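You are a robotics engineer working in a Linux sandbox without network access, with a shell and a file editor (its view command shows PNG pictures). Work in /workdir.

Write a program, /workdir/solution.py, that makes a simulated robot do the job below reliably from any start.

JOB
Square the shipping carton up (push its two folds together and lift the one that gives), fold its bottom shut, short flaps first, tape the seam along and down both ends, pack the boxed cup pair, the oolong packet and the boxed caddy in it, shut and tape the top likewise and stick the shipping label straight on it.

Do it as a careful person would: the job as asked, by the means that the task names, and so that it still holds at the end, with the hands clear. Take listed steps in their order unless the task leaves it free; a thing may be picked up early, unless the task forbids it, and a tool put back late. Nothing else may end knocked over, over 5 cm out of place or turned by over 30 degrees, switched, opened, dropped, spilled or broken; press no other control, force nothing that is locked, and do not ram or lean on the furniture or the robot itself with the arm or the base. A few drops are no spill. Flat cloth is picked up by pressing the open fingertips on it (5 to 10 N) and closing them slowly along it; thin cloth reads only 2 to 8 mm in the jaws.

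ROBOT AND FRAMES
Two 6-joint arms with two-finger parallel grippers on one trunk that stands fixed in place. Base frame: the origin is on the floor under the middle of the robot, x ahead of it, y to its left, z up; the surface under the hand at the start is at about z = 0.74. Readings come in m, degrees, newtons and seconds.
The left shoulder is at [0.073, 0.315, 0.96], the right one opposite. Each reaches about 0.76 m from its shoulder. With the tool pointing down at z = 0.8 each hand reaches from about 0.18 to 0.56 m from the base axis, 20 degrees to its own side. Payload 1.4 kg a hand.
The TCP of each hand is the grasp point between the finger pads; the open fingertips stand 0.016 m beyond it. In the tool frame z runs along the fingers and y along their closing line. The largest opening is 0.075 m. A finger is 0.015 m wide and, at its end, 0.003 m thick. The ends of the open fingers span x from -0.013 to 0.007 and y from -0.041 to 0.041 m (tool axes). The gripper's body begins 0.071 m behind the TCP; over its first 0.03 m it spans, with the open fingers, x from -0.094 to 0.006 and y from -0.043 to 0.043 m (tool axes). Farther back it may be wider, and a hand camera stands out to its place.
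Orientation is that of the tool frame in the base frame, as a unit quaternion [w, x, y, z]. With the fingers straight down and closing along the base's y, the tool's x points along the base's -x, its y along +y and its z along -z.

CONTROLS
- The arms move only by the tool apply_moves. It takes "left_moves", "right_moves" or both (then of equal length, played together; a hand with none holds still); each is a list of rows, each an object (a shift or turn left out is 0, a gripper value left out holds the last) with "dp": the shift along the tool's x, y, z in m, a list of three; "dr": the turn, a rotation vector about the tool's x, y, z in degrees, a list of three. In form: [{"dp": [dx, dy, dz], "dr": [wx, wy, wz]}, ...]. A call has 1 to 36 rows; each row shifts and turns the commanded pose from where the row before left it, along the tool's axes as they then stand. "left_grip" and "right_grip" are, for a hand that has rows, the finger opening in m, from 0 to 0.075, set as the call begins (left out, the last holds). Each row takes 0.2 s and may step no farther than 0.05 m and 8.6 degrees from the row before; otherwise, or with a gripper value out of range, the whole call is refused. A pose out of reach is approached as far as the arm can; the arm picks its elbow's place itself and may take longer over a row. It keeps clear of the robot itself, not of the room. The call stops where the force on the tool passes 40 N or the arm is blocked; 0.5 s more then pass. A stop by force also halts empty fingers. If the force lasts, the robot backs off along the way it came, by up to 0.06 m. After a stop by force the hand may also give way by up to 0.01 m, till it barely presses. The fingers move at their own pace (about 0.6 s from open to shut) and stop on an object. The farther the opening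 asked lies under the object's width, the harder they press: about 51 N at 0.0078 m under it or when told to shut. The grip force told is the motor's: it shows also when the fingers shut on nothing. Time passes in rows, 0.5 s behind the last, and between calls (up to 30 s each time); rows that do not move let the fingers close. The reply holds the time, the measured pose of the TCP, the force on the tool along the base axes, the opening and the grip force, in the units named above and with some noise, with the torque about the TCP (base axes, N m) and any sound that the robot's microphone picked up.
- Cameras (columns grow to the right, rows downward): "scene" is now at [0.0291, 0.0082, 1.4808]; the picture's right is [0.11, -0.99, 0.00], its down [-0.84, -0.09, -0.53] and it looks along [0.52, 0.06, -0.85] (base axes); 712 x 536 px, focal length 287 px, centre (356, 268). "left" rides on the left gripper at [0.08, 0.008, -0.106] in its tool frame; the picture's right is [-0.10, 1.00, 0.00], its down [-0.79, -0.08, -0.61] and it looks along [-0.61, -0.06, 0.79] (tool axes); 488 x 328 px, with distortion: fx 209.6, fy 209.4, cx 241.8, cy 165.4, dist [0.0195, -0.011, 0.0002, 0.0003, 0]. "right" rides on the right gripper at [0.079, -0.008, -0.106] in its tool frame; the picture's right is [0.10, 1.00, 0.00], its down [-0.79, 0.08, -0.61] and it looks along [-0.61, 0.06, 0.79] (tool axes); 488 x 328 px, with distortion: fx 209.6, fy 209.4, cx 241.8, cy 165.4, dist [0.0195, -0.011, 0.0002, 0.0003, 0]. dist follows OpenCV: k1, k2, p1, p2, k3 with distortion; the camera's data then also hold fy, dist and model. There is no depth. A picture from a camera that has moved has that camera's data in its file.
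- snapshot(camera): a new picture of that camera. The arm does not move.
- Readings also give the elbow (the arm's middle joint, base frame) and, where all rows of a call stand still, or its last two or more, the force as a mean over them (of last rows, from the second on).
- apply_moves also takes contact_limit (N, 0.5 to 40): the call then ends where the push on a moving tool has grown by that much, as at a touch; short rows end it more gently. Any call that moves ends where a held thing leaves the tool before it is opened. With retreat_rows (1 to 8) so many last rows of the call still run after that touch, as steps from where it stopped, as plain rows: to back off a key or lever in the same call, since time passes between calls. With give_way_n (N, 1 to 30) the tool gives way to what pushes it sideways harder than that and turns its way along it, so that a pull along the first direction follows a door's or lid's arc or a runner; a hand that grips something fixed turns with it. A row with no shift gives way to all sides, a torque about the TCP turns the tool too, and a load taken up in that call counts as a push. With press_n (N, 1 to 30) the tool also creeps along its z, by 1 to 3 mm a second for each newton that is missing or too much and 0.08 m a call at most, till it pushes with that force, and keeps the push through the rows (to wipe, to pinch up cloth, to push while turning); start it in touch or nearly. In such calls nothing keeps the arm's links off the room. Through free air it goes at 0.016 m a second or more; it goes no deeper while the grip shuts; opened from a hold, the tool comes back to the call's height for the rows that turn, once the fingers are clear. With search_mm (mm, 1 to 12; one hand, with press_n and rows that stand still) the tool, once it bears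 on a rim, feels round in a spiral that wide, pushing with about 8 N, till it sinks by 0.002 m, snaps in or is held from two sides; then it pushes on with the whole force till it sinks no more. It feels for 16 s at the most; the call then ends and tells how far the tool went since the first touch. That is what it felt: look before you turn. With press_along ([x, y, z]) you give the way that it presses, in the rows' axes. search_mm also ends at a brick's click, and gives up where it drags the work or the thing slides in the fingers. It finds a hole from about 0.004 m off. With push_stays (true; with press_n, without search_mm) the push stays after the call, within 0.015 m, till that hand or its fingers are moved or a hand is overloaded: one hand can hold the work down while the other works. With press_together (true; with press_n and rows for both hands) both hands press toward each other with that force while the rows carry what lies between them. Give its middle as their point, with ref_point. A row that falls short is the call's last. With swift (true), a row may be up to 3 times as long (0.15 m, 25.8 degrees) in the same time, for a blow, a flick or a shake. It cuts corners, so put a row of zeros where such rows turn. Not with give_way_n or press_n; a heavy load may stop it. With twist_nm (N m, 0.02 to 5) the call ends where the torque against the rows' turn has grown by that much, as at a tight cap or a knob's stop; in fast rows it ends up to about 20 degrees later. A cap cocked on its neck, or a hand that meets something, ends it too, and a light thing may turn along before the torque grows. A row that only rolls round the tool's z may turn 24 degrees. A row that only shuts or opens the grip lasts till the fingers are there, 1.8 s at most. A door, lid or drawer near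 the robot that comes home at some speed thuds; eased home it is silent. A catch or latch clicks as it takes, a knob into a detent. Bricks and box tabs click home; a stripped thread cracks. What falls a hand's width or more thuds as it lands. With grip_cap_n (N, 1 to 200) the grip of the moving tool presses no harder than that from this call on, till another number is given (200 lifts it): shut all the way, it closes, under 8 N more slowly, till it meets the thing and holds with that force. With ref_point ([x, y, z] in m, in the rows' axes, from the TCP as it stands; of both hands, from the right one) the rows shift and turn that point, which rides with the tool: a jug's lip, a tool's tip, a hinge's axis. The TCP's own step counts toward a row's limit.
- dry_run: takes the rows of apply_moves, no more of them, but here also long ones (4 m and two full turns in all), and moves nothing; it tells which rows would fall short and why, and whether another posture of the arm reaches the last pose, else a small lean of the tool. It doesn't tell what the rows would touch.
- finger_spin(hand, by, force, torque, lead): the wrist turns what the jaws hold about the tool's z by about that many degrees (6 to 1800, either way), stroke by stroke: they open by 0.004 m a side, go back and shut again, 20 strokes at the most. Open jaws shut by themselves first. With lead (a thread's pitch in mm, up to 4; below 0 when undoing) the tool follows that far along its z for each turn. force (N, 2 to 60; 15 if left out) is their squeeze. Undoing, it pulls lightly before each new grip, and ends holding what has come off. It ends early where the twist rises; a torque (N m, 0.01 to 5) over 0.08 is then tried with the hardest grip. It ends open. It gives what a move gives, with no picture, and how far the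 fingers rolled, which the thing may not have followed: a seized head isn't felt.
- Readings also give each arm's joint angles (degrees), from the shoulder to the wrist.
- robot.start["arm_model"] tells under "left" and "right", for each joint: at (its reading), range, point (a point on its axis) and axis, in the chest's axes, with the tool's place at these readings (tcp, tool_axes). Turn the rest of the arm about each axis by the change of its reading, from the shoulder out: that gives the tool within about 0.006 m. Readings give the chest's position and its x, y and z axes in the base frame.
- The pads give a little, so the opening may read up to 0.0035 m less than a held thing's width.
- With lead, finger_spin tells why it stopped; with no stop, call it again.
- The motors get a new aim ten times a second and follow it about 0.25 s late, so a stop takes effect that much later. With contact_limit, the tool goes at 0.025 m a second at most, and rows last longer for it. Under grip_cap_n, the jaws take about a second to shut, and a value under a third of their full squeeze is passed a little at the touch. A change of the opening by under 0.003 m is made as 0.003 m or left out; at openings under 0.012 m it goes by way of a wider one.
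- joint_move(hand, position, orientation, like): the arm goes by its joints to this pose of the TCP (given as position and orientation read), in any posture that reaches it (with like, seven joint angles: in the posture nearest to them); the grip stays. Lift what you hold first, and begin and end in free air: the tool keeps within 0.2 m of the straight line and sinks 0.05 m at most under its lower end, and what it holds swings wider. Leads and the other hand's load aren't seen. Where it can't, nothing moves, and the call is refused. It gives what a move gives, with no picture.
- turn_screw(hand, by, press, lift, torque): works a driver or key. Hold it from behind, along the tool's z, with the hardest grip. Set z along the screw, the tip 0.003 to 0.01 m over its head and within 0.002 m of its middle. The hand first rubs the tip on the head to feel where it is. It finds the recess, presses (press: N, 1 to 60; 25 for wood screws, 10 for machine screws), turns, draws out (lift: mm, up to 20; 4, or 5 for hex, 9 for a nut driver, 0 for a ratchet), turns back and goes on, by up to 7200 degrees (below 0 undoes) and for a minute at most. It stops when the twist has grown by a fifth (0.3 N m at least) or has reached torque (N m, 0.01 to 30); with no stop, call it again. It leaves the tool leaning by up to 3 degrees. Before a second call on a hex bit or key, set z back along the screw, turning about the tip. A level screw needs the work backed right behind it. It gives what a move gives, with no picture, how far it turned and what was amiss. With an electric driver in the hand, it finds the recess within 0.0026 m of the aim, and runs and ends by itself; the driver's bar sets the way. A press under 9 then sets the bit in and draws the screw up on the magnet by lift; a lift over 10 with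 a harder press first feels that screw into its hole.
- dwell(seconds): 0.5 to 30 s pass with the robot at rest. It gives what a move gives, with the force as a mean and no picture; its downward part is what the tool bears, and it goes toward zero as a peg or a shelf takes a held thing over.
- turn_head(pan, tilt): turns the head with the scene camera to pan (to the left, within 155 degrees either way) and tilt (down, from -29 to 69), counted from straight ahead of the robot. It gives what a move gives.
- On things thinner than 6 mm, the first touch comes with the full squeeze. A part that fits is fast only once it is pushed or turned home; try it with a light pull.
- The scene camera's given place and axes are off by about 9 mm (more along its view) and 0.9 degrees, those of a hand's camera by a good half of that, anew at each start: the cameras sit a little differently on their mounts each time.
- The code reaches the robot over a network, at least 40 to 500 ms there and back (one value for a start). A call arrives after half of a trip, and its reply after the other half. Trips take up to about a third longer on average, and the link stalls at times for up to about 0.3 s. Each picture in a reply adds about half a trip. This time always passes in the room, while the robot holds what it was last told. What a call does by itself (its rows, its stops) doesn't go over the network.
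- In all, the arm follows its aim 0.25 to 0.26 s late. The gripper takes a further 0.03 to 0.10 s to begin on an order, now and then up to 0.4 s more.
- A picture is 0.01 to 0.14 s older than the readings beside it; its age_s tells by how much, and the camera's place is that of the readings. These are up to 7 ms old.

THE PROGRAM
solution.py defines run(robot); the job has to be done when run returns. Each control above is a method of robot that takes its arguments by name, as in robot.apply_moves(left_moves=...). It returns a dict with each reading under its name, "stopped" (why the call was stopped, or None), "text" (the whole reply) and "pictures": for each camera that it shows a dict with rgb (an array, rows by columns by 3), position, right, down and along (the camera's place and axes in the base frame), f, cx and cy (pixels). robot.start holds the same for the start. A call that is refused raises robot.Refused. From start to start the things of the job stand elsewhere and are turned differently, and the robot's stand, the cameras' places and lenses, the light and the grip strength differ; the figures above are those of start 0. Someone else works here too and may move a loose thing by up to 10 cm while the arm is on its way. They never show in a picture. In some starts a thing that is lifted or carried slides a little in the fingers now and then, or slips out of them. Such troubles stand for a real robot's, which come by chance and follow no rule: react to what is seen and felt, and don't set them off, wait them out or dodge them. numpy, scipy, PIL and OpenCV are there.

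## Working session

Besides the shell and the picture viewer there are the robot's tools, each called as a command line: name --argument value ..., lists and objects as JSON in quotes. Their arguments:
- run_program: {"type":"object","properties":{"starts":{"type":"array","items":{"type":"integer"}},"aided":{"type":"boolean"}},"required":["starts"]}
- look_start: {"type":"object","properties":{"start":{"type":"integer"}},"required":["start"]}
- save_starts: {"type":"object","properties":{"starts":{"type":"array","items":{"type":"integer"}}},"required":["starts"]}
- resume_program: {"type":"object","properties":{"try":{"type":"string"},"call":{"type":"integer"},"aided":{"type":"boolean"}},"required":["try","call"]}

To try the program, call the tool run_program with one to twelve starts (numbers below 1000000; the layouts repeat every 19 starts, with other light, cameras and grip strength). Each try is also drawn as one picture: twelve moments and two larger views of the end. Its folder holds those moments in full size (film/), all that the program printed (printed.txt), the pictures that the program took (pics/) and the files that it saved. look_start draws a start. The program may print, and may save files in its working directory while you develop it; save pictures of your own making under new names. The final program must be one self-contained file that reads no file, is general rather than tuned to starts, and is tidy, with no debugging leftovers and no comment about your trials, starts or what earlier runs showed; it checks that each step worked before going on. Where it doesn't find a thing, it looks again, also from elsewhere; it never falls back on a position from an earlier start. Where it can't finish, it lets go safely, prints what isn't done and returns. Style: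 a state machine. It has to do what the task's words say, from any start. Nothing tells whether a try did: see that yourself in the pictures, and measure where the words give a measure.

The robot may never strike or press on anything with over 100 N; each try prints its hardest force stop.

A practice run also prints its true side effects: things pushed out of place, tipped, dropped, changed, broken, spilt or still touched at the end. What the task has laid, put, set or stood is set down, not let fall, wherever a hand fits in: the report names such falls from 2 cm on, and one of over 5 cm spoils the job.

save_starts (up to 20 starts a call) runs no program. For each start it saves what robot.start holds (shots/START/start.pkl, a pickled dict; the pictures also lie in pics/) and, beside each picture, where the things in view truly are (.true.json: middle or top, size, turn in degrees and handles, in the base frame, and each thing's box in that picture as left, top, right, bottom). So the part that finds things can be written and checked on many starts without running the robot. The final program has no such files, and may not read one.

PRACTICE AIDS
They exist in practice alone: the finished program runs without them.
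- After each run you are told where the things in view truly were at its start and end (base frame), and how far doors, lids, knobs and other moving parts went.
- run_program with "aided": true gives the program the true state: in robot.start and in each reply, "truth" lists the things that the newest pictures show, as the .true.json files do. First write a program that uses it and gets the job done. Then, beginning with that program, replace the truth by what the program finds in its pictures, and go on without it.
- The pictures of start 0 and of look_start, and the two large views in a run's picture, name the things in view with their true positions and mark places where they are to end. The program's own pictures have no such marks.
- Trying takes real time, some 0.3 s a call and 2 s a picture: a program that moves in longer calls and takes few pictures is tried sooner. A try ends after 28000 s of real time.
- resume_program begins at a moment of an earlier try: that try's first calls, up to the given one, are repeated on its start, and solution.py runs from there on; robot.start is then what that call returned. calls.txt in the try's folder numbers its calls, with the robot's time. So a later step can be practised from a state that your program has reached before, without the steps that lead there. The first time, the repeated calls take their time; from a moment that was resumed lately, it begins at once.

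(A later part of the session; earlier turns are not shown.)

```bash
cd /workdir; ls; wc -l src/*; cat build.sh dev.sh lg.sh ctx.sh m.sh maps.txt; ls runs 2>/dev/null | tail
```

```text
__pycache__
build.sh
cal1.py
cal2.py
cal3.py
cal4.py
cap.py
ck.py
ctx.sh
dev.sh
e.py
e1.py
e10.py
e11.py
e12.py
e13.py
e14.py
e15.py
e16.py
e17.py
e18.py
e19.py
e2.py
e20.py
e21.py
e22.py
e23.py
e24.py
e25.py
e26.py
e27.py
e28.py
e29.py
e3.py
e30.py
e31.py
e32.py
e33.py
e34.py
e35.py
e36.py
e37.py
e38.py
e4.py
e5.py
e6.py
e7.py
e8.py
e9.py
ed.py
fit.py
fit2.py
grid.py
hc.py
kin.py
last.sh
lay.py
lg.sh
lib0.py
lib1.py
lib2.py
load.py
m.sh
maps.txt
mk.sh
mock.py
mock2.py
mock3.py
mont.py
pics
po.sh
rect.py
replay.py
runs
sf2.py
sf3.py
sf4.py
sf5.py
sf6.py
sf7.py
sfm.py
shots
show.sh
solution.py
src
start0
t.py
tmp
why.py
   251 src/p1_geometry.py
   239 src/p2_arms.py
   273 src/p3_calib.py
   364 src/p4_things.py
   101 src/p5_bench.py
   138 src/p6_poses.py
   167 src/p7_plan.py
   298 src/p8_worker.py
   507 src/p9_job.py
   127 src/x_dev.py
  2465 total
#!/bin/bash
# build.sh [extra files]
cd /workdir; cat src/p[0-9]*.py "$@" > solution.py; python3 -m py_compile solution.py
#!/bin/bash
# dev.sh "settings" [run call]
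cd /workdir; ./build.sh src/x_dev.py; echo "$1" >> solution.py
if [ -n "$2" ]; then d=$(ls -d runs/$2* | head -1); f=$(printf "$d/ck_%04d.z" $3); echo "FIRST=$3; SAVED='$(base64 -w0 $f)'" >> solution.py; echo $d $3; fi
python3 -m py_compile solution.py
#!/bin/bash
# lg.sh run [from call] [to call] [v]
for d in $( [ -d runs/$1 ] && echo runs/$1 || ls -d runs/$1*); do echo "== $d"
awk -v a=${2:-0} -v b=${3:-99999} '($1+0>=a && $1+0<=b) || $1 !~ /^[0-9]+$/' $d/log.txt | if [ -z "$4" ]; then grep -v '^[0-9]* t[0-9]*      [a-z_]*:[0-9]'; else cat; fi | sed 's/  */ /g; s/^\([0-9]*\) t[0-9]*/\1/' | cut -c1-220
done
#!/bin/bash
# ctx.sh run pattern before [after] : log lines round a pattern
grep -B${3:-8} -A${4:-0} "$2" runs/$1/log.txt | grep -v 'CHECK' | sed 's/  */ /g; s/^\([0-9]*\) t[0-9]*/\1/; s/\([a-z_]\):[0-9]*/\1/g' | cut -c1-200
#!/bin/bash
cd /workdir; echo "$@" | tr ' ' '\n' | xargs -P2 -I{} sh -c 'OMP_NUM_THREADS=1 python3 mock3.py {} > tmp/m{}.txt 2>&1'; for k in "$@"; do cat tmp/m$k.txt | cut -c1-520; done
0 071_start0
1 067_start1
2 063_start2
3 071_start3
4 067_start4
5 071_start5
6 071_start6
8 067_start8
9 071_start9
12 071_start12
13 071_start13
17 067_start17
071_start12
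071_start13
071_start3
071_start5
071_start6
071_start9
072_start6
073_start6
074_start5
075_start9
```

```bash
cd /workdir; cat src/p1* src/p2*
```

```text
"""Set up, pack, tape and label a shipping carton with two arms.

The program first calibrates arms and cameras against each other and maps the table.  A state
machine (class Job) then works through the steps; each state looks, acts, checks its result and
names the next state.  Lengths are in m, angles in degrees, forces in N.  A pose is a pair
(position, rotation matrix) in the base frame.
"""
import collections
import contextlib
import copy
import itertools
import math
import re

import cv2
import numpy as np
from scipy import ndimage
from scipy.linalg import block_diag
from scipy.sparse.csgraph import connected_components
from scipy.spatial.transform import Rotation

# ---------------------------------------------------------------- geometry

HANDS = ('left', 'right')
SIDE = {'left': 1, 'right': -1}
OTHER = {'left': 'right', 'right': 'left'}
TABLE = .74
EYE = np.eye(3)


class Setback(Exception):
    """A step did not work; the state machine looks again and decides how to go on."""
    weight = 1


class Mishap(Setback):
    """A thing was moved or has slipped, which says little about the step."""
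    weight = .3


def vec(*x):
    return np.array(x, float)


def unit(v):
    return np.asarray(v, float) / np.linalg.norm(v)


def sin(a):
    return math.sin(math.radians(a))


def cos(a):
    return math.cos(math.radians(a))


def acos(x):
    return math.degrees(math.acos(min(1, max(-1, x))))


def wrap(a, period=360):
    return (a + period / 2) % period - period / 2


def Rx(a):
    return vec([1, 0, 0], [0, cos(a), -sin(a)], [0, sin(a), cos(a)])


def Ry(a):
    return vec([cos(a), 0, sin(a)], [0, 1, 0], [-sin(a), 0, cos(a)])


def Rz(a):
    return vec([cos(a), -sin(a), 0], [sin(a), cos(a), 0], [0, 0, 1])


def rotvec(R):
    return Rotation.from_matrix(R).as_rotvec(degrees=True)


def rotmat(v):
    return cv2.Rodrigues(np.radians(v))[0]


def heading(v):
    return math.degrees(math.atan2(v[1], v[0]))


def frame(x, y, yaw, z=0.):
    return vec(x, y, z), Rz(yaw)


def on(F, pose):
    """A pose given in the frame F, in the base frame."""
    return F[0] + F[1] @ pose[0], F[1] @ pose[1]


def inverse(F):
    return -F[1].T @ F[0], F[1].T


def shifted(pose, d):
    return pose[0] + d, pose[1]


def raised(pose, dz):
    return shifted(pose, vec(0, 0, dz))


def blend(a, b, n):
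    """n even steps from pose a to pose b."""
    turn = rotvec(a[1].T @ b[1])
    return [(a[0] + (b[0] - a[0]) * k / n, a[1] @ rotmat(turn * k / n)) for k in range(1, n + 1)]


def steps(a, b, step, turn):
    angle = acos((np.trace(a[1].T @ b[1]) - 1) / 2)
    return max(1, math.ceil(max(np.linalg.norm(b[0] - a[0]) / step, angle / turn)))


# ---------------------------------------------------------------- arm model

DOWN = np.diag([-1., 1, -1])
TIP = vec(-.003, 0, .016)
WRIST_TO_TCP = vec(.044, 0, .1663)
UPPER_ARM, FOREARM, WRIST_LINK = .264, vec(-.06, 0, .245), .074
LIMITS = vec([-148, 173], [-88, 118], [2, 175], [-88, 88], [2, 178], [-118, 118])
STIFFNESS = vec(80, 80, 80, 10, 10, 10)        # N m per radian


def pointing(azimuth, tilt):
    """Fingers tilted from straight down toward an azimuth, with the camera on the lower side."""
    return Rz(azimuth) @ Ry(-tilt) @ DOWN


def tips(p, R, point=TIP):
    """The TCP's pose that puts a point of the tool (the fingertips) at p."""
    return np.asarray(p, float) - R @ point, R


# Balls (x, y, z, radius) that cover the links.
FINGER = vec(*[(x, y, z, r) for xs, y, z, r in (((.002, -.008), .001, .012, .004),
                                                ((0, -.016, -.032), .004, -.008, .006),
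                                                ((-.002, -.027, -.052), .008, -.032, .01),
                                                ((-.004, -.04, -.075), .014, -.058, .014)) for x in xs])
PALM = vec(*[(x, y, -.082, .019) for x in (-.074, -.04, -.006) for y in (-.028, .028)], (-.044, 0, -.118, .034))
CAMERA_POST = vec((.02, .01, -.118, .012), (.05, .011, -.117, .011), (.088, .012, -.118, .02))
UPPER = vec(*[(0, 0, z, r) for z, r in ((.09, .046), (.15, .048), (.21, .066), (.264, .064))])
FORE = vec(*[(-.06, 0, z, r) for z, r in ((.03, .042), (.1, .034), (.17, .032), (.245, .04))])
WRIST = vec((0, 0, .03, .034), (0, 0, .074, .036), (-.056, 0, .07, .034))


class Chain:
    """The links and joints of one arm."""

    def __init__(self, hand):
        self.side, self.base, self.limits = SIDE[hand], frame(.06, .3 * SIDE[hand], 0, .96), LIMITS

    def links(self, q):
        """Frames of the upper arm, forearm, wrist link and tool."""
        s = self.side
        R1 = self.base[1] @ Rz(-s * q[0])
        p1, R2 = self.base[0] + .02 * R1[:, 0], R1 @ Ry(q[1])
        p2, R3 = p1 + UPPER_ARM * R2[:, 2], R2 @ Ry(q[2])
        p3, R4 = p2 + R3 @ FOREARM, R3 @ Ry(q[3])
        R = R4 @ Rx(-s * q[4]) @ Ry(q[5]) @ Rx(90 * s)
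        return (p1, R2), (p2, R3), (p3, R4), (p3 + WRIST_LINK * R4[:, 2] + R @ WRIST_TO_TCP, R)

    def fk(self, q):
        return self.links(q)[3]

    def ik(self, pose):
        """Joint angles for a pose, and the margin to the nearest limit (degrees, or mm of reach)."""
        s, (p, R) = self.side, on(inverse(self.base), pose)
        w = p - R @ WRIST_TO_TCP
        azimuth = heading(w)
        M = Rz(-azimuth) @ R @ Rx(-90 * s)
        pitch = (heading((-s * M[2, 1], -s * M[0, 1])) + 60) % 360 - 60
        r, z = math.hypot(w[0], w[1]) - .02 - WRIST_LINK * sin(pitch), w[2] - WRIST_LINK * cos(pitch)
        a, b, d = UPPER_ARM, math.hypot(*FOREARM), math.hypot(r, z)
        bend = acos((d * d - a * a - b * b) / (2 * a * b))
        q2 = heading((z, r)) - heading((a + b * cos(bend), b * sin(bend)))
        q3 = bend + heading((FOREARM[2], -FOREARM[0]))
        q = vec(-s * azimuth, q2, q3, pitch - q2 - q3, acos(M[1, 1]), heading((s * M[1, 2], -s * M[1, 0])))
        return q, min((q - self.limits[:, 0]).min(), (self.limits[:, 1] - q).min(), (a + b - d) * 1000)

    def torques(self, q, force, point):
        """Joint torques of a force at a point of the tool."""
        upper, fore, wrist, tool = self.links(q)
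        s, centre = self.side, wrist[0] + WRIST_LINK * wrist[1][:, 2]
        axes = vec(-s * self.base[1][:, 2], upper[1][:, 1], fore[1][:, 1], wrist[1][:, 1], -s * wrist[1][:, 0],
                   -s * tool[1][:, 2])
        places = vec(self.base[0], upper[0], fore[0], wrist[0], centre, centre)
        return (np.cross(tool[0] + tool[1] @ point - places, force) * axes).sum(1)

    def nearest(self, pose_of, units, need=6, span=8):
        """The pose nearest to pose_of(0, 0) that the arm reaches well."""
        best = None
        for i, j in sorted(itertools.product(range(-span, span + 1), repeat=2), key=lambda k: math.hypot(*k)):
            pose = pose_of(i * units[0], j * units[1])
            margin = self.ik(pose)[1]
            if margin >= need:
                return pose
            if best is None or margin > best[0]:
                best = margin, pose
        return best[1]

    def ball_groups(self, q, width):
        """Balls that cover the arm and its hand, in convex groups."""
        upper, fore, wrist, tool = self.links(q)
        finger = FINGER + (0, width / 2, 0, 0)
        return [placed(F, b) for F, b in ((upper, UPPER), (fore, FORE), (wrist, WRIST), (tool, PALM), (tool, finger),
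                                          (tool, finger * (1, -1, 1, 1)), (tool, CAMERA_POST * (1, self.side, 1, 1)))]


def placed(F, spheres):
    out = spheres.copy()
    out[:, :3] = F[0] + spheres[:, :3] @ F[1].T
    return out


def box(F, low, high):
    """An obstacle: the box between two corners given in the frame F."""
    low, high = vec(*low), vec(*high)
    return F[0] + F[1] @ (low + high) / 2, F[1], (high - low) / 2


def corners(obstacle):
    centre, axes, half = obstacle
    return centre + vec(*itertools.product((-1, 1), repeat=3)) * half @ axes.T


class Room:
    """Obstacles: boxes, and perhaps a function that gives the distance of points from further ones."""

    def __init__(self, boxes, field=None):
        self.boxes, self.field = boxes, field
        self.centres, self.axes, self.halves = (np.array(x) for x in zip(*boxes))

    def __add__(self, boxes):
        return Room(self.boxes + boxes, self.field)

    def gap(self, spheres):
        """The least distance of balls from the obstacles."""
        d = np.abs((spheres[None, :, :3] - self.centres[:, None]) @ self.axes) - self.halves[:, None]
        d = (np.sqrt((np.maximum(d, 0) ** 2).sum(2)) + np.minimum(d.max(2), 0)).min(0)
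        return ((np.minimum(d, self.field(spheres[:, :3])) if self.field else d) - spheres[:, 3]).min()


def ball_gap(a, b):
    return (np.linalg.norm(a[:, None, :3] - b[None, :, :3], axis=2) - a[:, None, 3] - b[None, :, 3]).min()

# ---------------------------------------------------------------- arm control

BASE = frame(0, 0, 0)
PLATE = box(BASE, (-.2, -.56, .8), (.178, .56, .862))
BODY = Room([PLATE, box(BASE, (-.06, -.028, .8), (.002, .028, 1.6))])
SAG = vec(0, 1.3, .2, 3, 7, 0)                 # degrees that a link droops for each metre of lever
TABLE_TOP = box(BASE, (-1, -1, 0), (1, 1, TABLE))
REST = vec(-35, -20, 120, 70, 90, 0)


class Arm(Chain):
    """What is known about one arm: where it is meant to be, and how it errs."""

    def __init__(self, name):
        super().__init__(name)
        self.name, self.nominal = name, Chain(name)
        self.offset = np.zeros(6)              # true minus read joint angles
        self.backlash = vec(.18, .03, .03, .02, .07, .03)
        self.friction = vec(.35, 1.3, .95, .9, .85, .85)   # degrees that a joint trails its command
        self.lead = np.zeros(6)                # the way that each joint last turned, -1 to 1
        self.trim = np.zeros(6)
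        self.push = np.zeros(3)
        self.point = TIP                       # where on the tool the push acts
        self.load = None                       # balls that cover what the hand holds
        self.weight = 0.                       # the part of its weight that the arm bears
        self.read = self.width = self.opening = self.aim = self.command = None

    def error(self, q):
        return self.offset - self.backlash * self.lead + SAG * self.torques(q, (0, 0, -1), (-.04, 0, -.13))

    @property
    def q(self):
        return self.read + self.error(self.read)

    @property
    def pose(self):
        return self.fk(self.q)

    def balls(self, q=None):
        q = self.q if q is None else q
        held = [] if self.load is None else [placed(self.fk(q), self.load)]
        return np.vstack(self.ball_groups(q, max(self.width, self.opening)) + held)

    def rebase(self):
        """Go on from where the arm has come to rest."""
        self.aim, self.command, self.push = self.pose, self.nominal.fk(self.read), np.zeros(3)

    def command_for(self, q, before, push):
        """The pose to command so that the arm truly stands at q and pushes as asked."""
        self.lead += (np.sign(q - before) - self.lead) * np.minimum(1, abs(q - before) / .12)
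        torques = self.torques(q, push, self.point)
        if self.load is not None:
            torques += self.torques(q, (0, 0, self.weight), self.load[:, :3].mean(0))
        q = q - self.error(q) + self.lead * self.friction + self.trim + np.degrees(torques / STIFFNESS)
        return self.nominal.fk(np.clip(q, LIMITS[:, 0] + .5, LIMITS[:, 1] - .5))


class Arms:
    """Moves both arms to true poses, with feed-forward for friction, backlash and pushes."""

    def __init__(self, robot):
        self.robot = robot
        self.arm = {h: Arm(h) for h in HANDS}
        self.heard, self.stopped, self.slipped = [], None, False
        self.note(robot.start)
        for arm in self.arm.values():
            arm.opening = arm.width
            arm.rebase()

    def __getitem__(self, hand):
        return self.arm[hand]

    def note(self, reply):
        for h, arm in self.arm.items():
            arm.read, arm.width = np.delete(reply[h + '_joint angles'], 2), reply[h + '_width']
        for sounds in re.findall(r'heard: (.*)', reply['text']):
            self.heard += re.findall(r'\w+', sounds)
        return reply

    def wait(self, seconds):
        self.note(self.robot.dwell(seconds=seconds))

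    def play(self, paths, grip=None, push=None, hold=1, **options):
        """Run equally long lists of poses; pushes are ramped over them.  False if cut short."""
        count, push = len(next(iter(paths.values()))), push or {}
        rows = {h: [self[h].command] for h in paths}
        before = {h: self[h].ik(self[h].aim)[0] for h in paths}
        for k in [*range(count)] + [count - 1] * hold:
            goal = {}
            for h, path in paths.items():
                arm, (q, margin) = self[h], self[h].ik(path[k])
                if margin < -4:
                    raise Setback(f'a pose is out of the {h} arm\'s reach')
                force = arm.push + (push.get(h, arm.push) - arm.push) * (k + 1) / count
                goal[h], before[h] = arm.command_for(q, before[h], force), q
            n = max(steps(rows[h][-1], goal[h], .049, 8.5) for h in paths)
            for h in paths:
                rows[h] += blend(rows[h][-1], goal[h], n)
        for h, path in paths.items():
            self[h].aim, self[h].push = path[-1], vec(*push.get(h, self[h].push))
            self[h].opening = (grip or {}).get(h, self[h].opening)
        if not options:
            rows = {h: rows.get(h, [self[h].command] * max(map(len, rows.values()))) for h in HANDS}
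        for h, width in (grip or {}).items():
            options[h + '_grip'] = float(width)
        return self.send({h: r[1:] for h, r in rows.items()}, options)

    def send(self, rows, options):
        self.stopped = None
        while left := len(next(iter(rows.values()))):
            size, call = math.ceil(left / math.ceil(left / 36)), dict(options)
            for h, path in rows.items():
                call[h + '_moves'] = [{'dp': (a[1].T @ (b[0] - a[0])).tolist(), 'dr': rotvec(a[1].T @ b[1]).tolist()}
                                      for a, b in zip([self[h].command] + path, path[:size])]
                self[h].command = path[size - 1]
            reply = self.note(self.robot.apply_moves(**call))
            if 'held thing' in (reply['stopped'] or ''):
                self.slipped = True
                k = min(size, int(re.search(r'in row (\d+)', reply['text']).group(1))) - 1
                here = {h: self[h].nominal.fk(self[h].read) for h in rows}
                n = max(steps(here[h], rows[h][k], .02, 5) for h in rows)
                for h in rows:
                    self[h].command, rows[h] = here[h], blend(here[h], rows[h][k], n) + rows[h][k + 1:]
            elif reply['stopped'] or 'out of reach' in reply['text']:
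                self.stopped = reply['stopped'] or 'out of reach'
                for h in rows:
                    self[h].rebase()
                return False
            else:
                rows = {h: path[size:] for h, path in rows.items()}
        return True

    def go(self, *waypoints, step=.012, turn=6, rows=1, **how):
        """Straight moves through waypoints, each a dict of poses by hand."""
        paths = {h: [self[h].aim] for h in waypoints[0]}
        for way in waypoints:
            n = max(rows, *(steps(paths[h][-1], way[h], step, turn) for h in paths))
            for h, path in paths.items():
                path += blend(path[-1], way[h], n)
        return self.play({h: path[1:] for h, path in paths.items()}, **how)

    def move(self, hand, *poses, grip=None, push=None, **how):
        """The same for one hand; without poses it stays where it is."""
        return self.go(*[{hand: pose} for pose in poses or [self[hand].aim]], grip=None if grip is None else {hand: grip},
                       push=None if push is None else {hand: push}, **how)

    def stay(self, rows=3, grip=None, push=None, **how):
        """Change the grip or the push on the spot."""
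        return self.go({h: self[h].aim for h in {**(grip or {}), **(push or {})}}, rows=rows, grip=grip, push=push, **how)

    def settle(self, *hands):
        """Take out what the joints still lack of their aim."""
        for h in hands:
            arm = self[h]
            error = arm.ik(arm.aim)[0] - arm.q
            error *= abs(error) > (.15, .35, .2, .3, .3, .3)
            arm.trim = np.clip(arm.trim + np.where(error * arm.lead > 0, 1, .5) * error, -1.5, 1.5)
            arm.lead = np.where(error != 0, np.sign(error), arm.lead)
        self.go({h: self[h].aim for h in hands})

    def route(self, hand, goal, room, other, clearance=.018):
        """Joint angles along a free way to the goal (two trees grown toward each other), or None."""
        arm, rng, room = self[hand], np.random.default_rng(0), room + [TABLE_TOP]

        def space(spheres):
            own = 1 if arm.load is None else ball_gap(spheres[-len(arm.load):], spheres[:8])
            return min(room.gap(spheres), BODY.gap(spheres[5:]), ball_gap(spheres, other) - .01, own)

        start = arm.ik(arm.aim)[0]
        ends = [(arm.balls(q), space(arm.balls(q))) for q in (start, goal)]
        if ends[1][1] < -.02:
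            return None

        def free(q):
            spheres = arm.balls(q)
            return space(spheres) >= min(clearance, *(g - .003 + .15 * abs(spheres - s).max() for s, g in ends))

        def line(a, b):
            return np.linspace(a, b, 2 + int(abs((b - a) * (2, 2, 1.5, 1, 1, .7)).max() / 3))[1:]

        def grow(tree, target):
            way = min(tree, key=lambda w: np.linalg.norm(w[-1] - target))
            points = line(way[-1], target)
            reached = list(itertools.takewhile(free, points))
            if reached:
                tree.append(way + [reached[-1]])
            return len(reached) == len(points)

        trees, (p0, R0), (p1, R1) = [[[start]], [[goal]]], arm.aim, arm.fk(goal)
        targets = [goal] + [arm.ik((p + d, R))[0] for d in vec((0, 0, .04), (0, 0, .09), (0, .06 * SIDE[hand], .05))
                            for p, R in ((p0, R0), (p1, R1))]
        low = np.maximum(arm.limits[:, 0] + 1, (-45, -45, 0, -90, 0, -180))
        for k in range(300):
            target = targets[k] if k < len(targets) else rng.normal((start + goal + REST) / 3, (25, 20, 20, 35, 30, 40))
            if all([grow(tree, np.clip(target, low, arm.limits[:, 1] - 1)) for tree in trees]):
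                stops = trees[0][-1] + trees[1][-1][-2::-1]
                way = [start] + [q for a, b in zip(stops, stops[1:]) for q in line(a, b)]
                for _ in range(40 * (k > 0)):
                    i, j = sorted(rng.integers(len(way), size=2))
                    short = list(line(way[i], way[j]))
                    if len(short) < j - i - 1 and all(map(free, short[::-3] + short)):
                        way[i + 1:j + 1] = short
                return way
        return None

    def travel(self, goals, room, grip=None, again=True):
        """Bring hands to poses through free air, together where that is safe."""
        for h, width in (grip or {}).items():
            self[h].opening = width
        q = {h: self[h].ik(pose)[0] for h, pose in goals.items()}
        for order in itertools.permutations(goals):
            ways, at = {}, {h: self[h].q for h in HANDS}
            for h in order:
                ways[h] = self.route(h, q[h], room, self[OTHER[h]].balls(at[OTHER[h]]))
                at[h] = q[h]
            if None not in ways.values():
                break
        else:
            raise Setback('there is no free way for the arm')
        legs = [{h: way} for h, way in ways.items()]
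        if len(legs) == 2:
            n = max(map(len, ways.values()))
            both = {h: way + way[-1:] * (n - len(way)) for h, way in ways.items()}
            gaps = [ball_gap(self['left'].balls(a), self['right'].balls(b)) for a, b in zip(both['left'], both['right'])]
            if min(gaps) >= min(.03, gaps[0], gaps[-1]):
                legs = [both]
        for leg in legs:
            for h in leg:
                self[h].trim = np.zeros(6)
            pace = 1 if any(self[h].weight > 2 for h in leg) else 2
            paths = {h: [self[h].fk(x) for x in way[pace:-1:pace] + way[-1:]] for h, way in leg.items()}
            if not self.play(paths, {h: w for h, w in (grip or {}).items() if h in leg}, {h: np.zeros(3) for h in leg}):
                if again and 'the arm was blocked;' in self.stopped:
                    return self.travel(goals, room, grip, False)
                raise Setback('the arm was stopped on its way: ' + self.stopped)

    def park(self, room, hands=HANDS):
        self.travel({h: self[h].fk(REST) for h in hands}, room)
```

```bash
cd /workdir; cat src/p3* 
```

```text
# ---------------------------------------------------------------- cameras and calibration


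def camera_pose(picture):
    u, _, vt = np.linalg.svd(np.column_stack([picture['right'], picture['down'], picture['along']]))
    return vec(*picture['position']), u @ vt


def looking(eye, target, roll=0, lift=18):
    """The pose of a hand's camera that has the target so many degrees from its axis, away from the fingers."""
    d = unit(target - eye)
    right = unit(np.cross((0, 0, 1), d))
    return eye, np.column_stack([right, np.cross(d, right), d]) @ Rz(roll) @ Rx(-lift)


class View:
    """A picture with the pose and lens of its camera."""

    def __init__(self, name, picture, pose, white):
        self.name, self.rgb, self.pose, self.white = name, picture['rgb'], pose, white
        self.focal, self.centre = vec(picture['f'], picture.get('fy', picture['f'])), vec(picture['cx'], picture['cy'])
        self.k1, self.k2 = picture.get('dist', (0, 0))[:2]
        self.hidden, self.tints = None, {}

    def stretch(self, x):
        r2 = np.minimum((x * x).sum(-1, keepdims=True), 3)
        return 1 + r2 * (self.k1 + self.k2 * r2)

    def depth(self, points):
        return (points - self.pose[0]) @ self.pose[1][:, 2]

    def pixels(self, points):
        c = (points - self.pose[0]) @ self.pose[1]
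        x = c[..., :2] / np.maximum(c[..., 2:], .01)
        return x * self.stretch(x) * self.focal + self.centre

    def plane(self, pixels):
        """Where the rays of pixels pass the plane 1 m before the camera, in its axes."""
        x = (pixels - self.centre) / self.focal
        x = x / self.stretch(x / self.stretch(x))
        return np.concatenate([x, np.ones_like(x[..., :1])], -1)

    def at_height(self, pixels, z):
        d = self.plane(pixels) @ self.pose[1].T
        return self.pose[0] + d * (z - self.pose[0][2]) / d[..., 2:]

    def cover(self, solids):
        """The pixels that convex solids, given by their corners, cover."""
        mask = np.zeros(self.rgb.shape[:2], np.uint8)
        for corners in solids:
            corners = corners[self.depth(corners) > .015]
            if len(corners) > 2:
                hull = cv2.convexHull(np.round(np.clip(self.pixels(corners), -3000, 3000) * 8).astype(np.int32))
                cv2.fillConvexPoly(mask, hull, 1, shift=3)
        return mask > 0

    def sample(self, image, pixels):
        grid = pixels.reshape(len(pixels), -1, 2).astype(np.float32)
        return cv2.remap(image, grid, None, cv2.INTER_LINEAR, borderMode=cv2.BORDER_REPLICATE).reshape(
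            pixels.shape[:-1] + image.shape[2:])


def near_zone(focus):
    """Obstacles that fence in the space in which an arm can move before the table is mapped."""
    return Room([box(BASE, (-1, -1, 0), (1, 1, .865))]) + [box(frame(0, 0, heading(focus) + a), (far, -1, 0), (1, 1, 1.04))
                                                           for a, far in ((-45, .6), (-15, .5), (10, .5), (45, .7))]


def calibration_poses(arm, mount, focus, count):
    """Safe and much different postures in which the hand's camera sees the focus, as a tour."""
    rng, found, fence = np.random.default_rng(1), [], near_zone(focus)
    for _ in range(6000):
        eye = rng.uniform((.15, -.25, .9), (.45, .4, 1.25)) * (1, arm.side, 1)
        pose = on(looking(eye, focus + rng.normal(0, .05, 3), rng.uniform(-140, 140), 14), inverse(mount))
        q, margin = arm.ik(pose)
        if margin > 10 and q[1] > -45 and 35 < q[4] < 145:
            spheres = arm.balls(q)
            if min(fence.gap(spheres), BODY.gap(spheres[5:]) - .02, (spheres[:, 1] * arm.side).min() + .12) > .015:
                found.append(q)
    found, chosen = np.array(found), [REST]
    for _ in range(count):
        spread = np.linalg.norm((found[:, None] - chosen) * (2, 1.5, 1.5, 1, 1, .7), axis=2).min(1)
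        chosen.append(found[spread.argmax()])
    tour = [chosen.pop(0)]
    while chosen:
        tour.append(chosen.pop(min(range(len(chosen)), key=lambda i: abs(chosen[i] - tour[-1]).max())))
    return [arm.fk(q) for q in tour[1:]]


def features(view):
    """Rays and descriptors of the marked points in a picture."""
    grey = cv2.resize(cv2.cvtColor(view.rgb, cv2.COLOR_RGB2GRAY), None, fx=2, fy=2, interpolation=cv2.INTER_CUBIC)
    keys, marks = cv2.SIFT_create(3000, contrastThreshold=.02).detectAndCompute(grey, 255 - 255 * cv2.resize(
        view.hidden.astype(np.uint8), grey.shape[::-1], interpolation=cv2.INTER_NEAREST))
    return view.plane((cv2.KeyPoint_convert(keys) + .25) / 2 - .5), np.sqrt(marks / marks.sum(1, keepdims=True))


def matches(a, b, seen_a, seen_b):
    """Pairs of features that show the same point in two views."""
    likeness = seen_a[1] @ seen_b[1].T
    i, j = np.arange(len(likeness)), likeness.argmax(1)
    best, mutual = likeness[i, j], likeness.argmax(0)[j] == i
    likeness[i, j] = 0
    keep = mutual & (1 - best < .64 * (1 - likeness.max(1)))
    i, j = i[keep], j[keep]
    ra, rb, base = seen_a[0][i] @ a.pose[1].T, seen_b[0][j] @ b.pose[1].T, b.pose[0] - a.pose[0]
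    normal = np.cross(ra, rb)
    size = np.linalg.norm(normal, axis=1) + 1e-9
    far = [(np.cross(base, r) * normal).sum(1) / size ** 2 for r in (ra, rb)]
    keep = (abs(normal @ base) / size < .05) & (np.minimum(*far) > .05) & (np.maximum(*far) < 1.5)
    i, j = i[keep], j[keep]
    if len(i) >= 10:
        _, keep = cv2.findEssentialMat(seen_a[0][i, :2], seen_b[0][j, :2], EYE, cv2.RANSAC, .999, 1.2 / 210)
        if keep is not None and keep.sum() >= 10:
            return zip(i[keep[:, 0] > 0], j[keep[:, 0] > 0])
    return []


def tracks(views):
    """For every sighting of a point that three views or more show: the view, the point and the ray."""
    seen, parent, groups = [features(v) for v in views], {}, {}

    def root(k, i):
        key = k, *np.round(seen[k][0][i], 4)
        while parent.setdefault(key, key) != key:
            key = parent[key]
        return key

    for a, b in itertools.combinations(range(len(views)), 2):
        for i, j in matches(views[a], views[b], seen[a], seen[b]):
            parent[root(a, i)] = root(b, j)
    for key in parent:
        top = key
        while parent[top] != top:
            top = parent[top]
        groups.setdefault(top, []).append(key)
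    groups = [g for g in groups.values() if len({key[0] for key in g}) == len(g) >= 3]
    table = np.array([(n, *key) for n, g in enumerate(groups) for key in g]).reshape(-1, 5)
    return table[:, 1].astype(int), table[:, 0].astype(int), table[:, 2:]


def adjust(views, sightings, poses_of, spread):
    """Bundle adjustment: the values x (0 +- spread) for which the camera poses poses_of(x) explain all sightings.

    Also gives the points, and for every sighting how many pixels it is off.
    """
    view, point, rays = sightings
    count, x = point.max() + 1, np.zeros(len(spread))
    focal = np.array([v.focal[0] for v in views])[view, None]

    def stacked(x):
        return [np.array(part) for part in zip(*poses_of(x))]

    def total(values, index, size):
        out = np.zeros((size,) + values.shape[1:])
        np.add.at(out, index, values)
        return out

    P, R = stacked(x)
    d = np.einsum('nij,nj->ni', R[view], rays / np.linalg.norm(rays, axis=1, keepdims=True))
    across = EYE - d[:, :, None] * d[:, None]
    X = np.linalg.solve(total(across, point, count) + 1e-6 * EYE, total(across @ P[view, :, None], point, count))[..., 0]
    for k in range(24):
        P, R = stacked(x)
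        if k % 8 == 0:
            B = np.array([np.c_[p - P, Rotation.from_matrix(r @ R.transpose(0, 2, 1)).as_rotvec()].ravel() / 1e-4
                          for p, r in map(stacked, x + 1e-4 * np.eye(len(x)))]).T
        v = X[point] - P[view]
        c = np.einsum('nji,nj->ni', R[view], v)
        z = np.maximum(c[:, 2:], .03)
        r = (c[:, :2] / z - rays[:, :2]) * focal
        off = np.linalg.norm(r, axis=1, keepdims=True)
        w = (c[:, 2:] > .03) / np.sqrt(1 + (off / max(.5, 20 * .7 ** k)) ** 2) / .6
        JX = np.concatenate([np.eye(2) / z[:, None], -(c[:, :2] / z ** 2)[..., None]], 2) * (focal * w)[..., None]
        JX = JX @ R[view].transpose(0, 2, 1)
        JC, r = np.concatenate([-JX, np.cross(JX, v[:, None])], 2), (r * w)[..., None]
        JXt, JCt = JX.transpose(0, 2, 1), JC.transpose(0, 2, 1)
        Vi, gx = np.linalg.inv(total(JXt @ JX, point, count) + 100 * EYE), total(JXt @ r, point, count)
        W = total(JCt @ JX, point * len(views) + view, count * len(views)).reshape(count, -1, 3)
        S = block_diag(*total(JCt @ JC, view, len(views))) - np.tensordot(W @ Vi, W, ((0, 2), (0, 2)))
        g = total(JCt @ r, view, len(views)).ravel() - (W @ Vi @ gx).sum(0)[:, 0]
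        dx = np.linalg.solve(B.T @ S @ B + np.diag(spread ** -2.), -B.T @ g - x / spread ** 2)
        x, X = x + dx, X - (Vi @ (gx + ((B @ dx) @ W)[..., None]))[..., 0]
    return x, X, off[:, 0]


def nudged(pose, x):
    """A pose shifted by x[:3] mm and turned by x[3:] degrees."""
    return on(pose, (x[:3] / 1000, rotmat(x[3:6])))


class Eyes:
    """Takes pictures with corrected camera poses and colours, and marks what the robot itself hides."""

    AROUND = vec(*[unit(d) for d in itertools.product((-1, 0, 1), repeat=3) if any(d)])

    def __init__(self, robot, arms):
        self.robot, self.arms = robot, arms
        pictures = robot.start['pictures']
        self.given = {h: on(inverse(arms[h].fk(arms[h].read)), camera_pose(pictures[h])) for h in HANDS}
        self.mount = dict(self.given)          # the pose of each hand's camera in its tool frame
        self.head = camera_pose(pictures['scene'])
        self.white = {name: np.ones(3) for name in pictures}

    def look(self, name='scene'):
        picture, arms = self.robot.snapshot(camera=name)['pictures'][name], self.arms
        if name in HANDS:
            arms[name].read = arms[name].nominal.ik(on(camera_pose(picture), inverse(self.given[name])))[0]
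        view = View(name, picture, on(arms[name].pose, self.mount[name]) if name in HANDS else self.head, self.white[name])
        solids = [corners(PLATE)]
        for h in HANDS:
            groups = arms[h].ball_groups(arms[h].q, arms[h].width)
            groups += [np.vstack([groups[2][1], groups[3][-1]])]
            for group in groups[3:6] if h == name else groups:
                radii = group[:, None, 3:] + (.002 if h == name else .005)
                solids.append((group[:, None, :3] + radii * self.AROUND).reshape(-1, 3))
        view.hidden = view.cover(solids)
        return view

    def calibrate(self, count=12):
        """Find the faults of joints and cameras from pictures of the bench.  Gives the views and the points seen."""
        arms, focus = self.arms, .6 * unit(self.head[1][:, 2] * (1, 1, 0)) + (0, 0, .83)
        fence, shots = near_zone(focus), []
        arms.travel({h: arms[h].fk(REST) for h in HANDS}, fence, {h: 0 for h in HANDS})
        views = [self.look()]
        for h in HANDS:
            for pose in calibration_poses(arms[h], self.mount[h], focus, count):
                with contextlib.suppress(Setback):
                    arms.travel({h: pose}, fence)
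                    views.append(self.look(h))
                    shots.append((h, arms[h].q, arms[h].lead.copy()))
            arms.park(fence, [h])
        return views, self.solve(views, shots)

    def solve(self, views, shots):
        def poses_of(x):
            fault, chance = dict(zip(HANDS, x[6:48].reshape(2, 21))), x[48:].reshape(-1, 6)
            return [nudged(self.head, x)] + [
                shifted(on(self.arms[h].fk(q + fault[h][:6] - fault[h][6:12] * lead + extra),
                           nudged(self.mount[h], fault[h][12:18])), fault[h][18:] / 1000)
                for (h, q, lead), extra in zip(shots, chance)]

        # for each arm: joint offsets, backlash, the camera's mount and the shoulder's place
        arm_spread = (.7, .5, .5, 3, 3, 3, .05, .04, .04, .08, .08, .08, 3.5, 3.5, 4.5, .4, .4, .4, 10, 5, 4)
        spread = np.r_[9, 9, 11, 1, .8, .8, arm_spread * 2, (.08, .08, .08, .15, .15, .15) * len(shots)]
        sightings = tracks(views)
        if len(sightings[0]) < 300:
            raise Setback('the cameras see too little to calibrate by')
        x, points, off = adjust(views, sightings, poses_of, spread)
        if np.median(off) > .8:
            raise Setback('the calibration does not fit the pictures')
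        for name in self.white:
            rgb = np.vstack([v.rgb[~v.hidden][::7] for v in views if v.name == name]).astype(float)
            rgb = rgb[(rgb.min(1) > np.percentile(rgb.min(1), 55)) & (rgb.max(1) < 250)]
            self.white[name] = np.median(rgb / rgb[:, 1:2], axis=0) * np.median(rgb[:, 1])
        for view, pose in zip(views, poses_of(x)):
            view.pose, view.white = pose, self.white[view.name]
        self.head = views[0].pose
        for h, fault in zip(HANDS, x[6:48].reshape(2, 21)):
            arm, self.mount[h] = self.arms[h], nudged(self.mount[h], fault[12:18])
            arm.offset, arm.backlash = arm.offset + fault[:6], arm.backlash + fault[6:12]
            arm.base, arm.limits = shifted(arm.base, fault[18:] / 1000), LIMITS + arm.offset[:, None]
            arm.aim = arm.pose
        return points[np.bincount(sightings[1], off < 1) >= 4]

    def reframe(self, F, views):
        """Move everything that is known about the robot, and some views, by F."""
        self.head = on(F, self.head)
        for view in views:
            view.pose = on(F, view.pose)
        for h in HANDS:
            self.arms[h].base, self.arms[h].aim = on(F, self.arms[h].base), on(F, self.arms[h].aim)
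```

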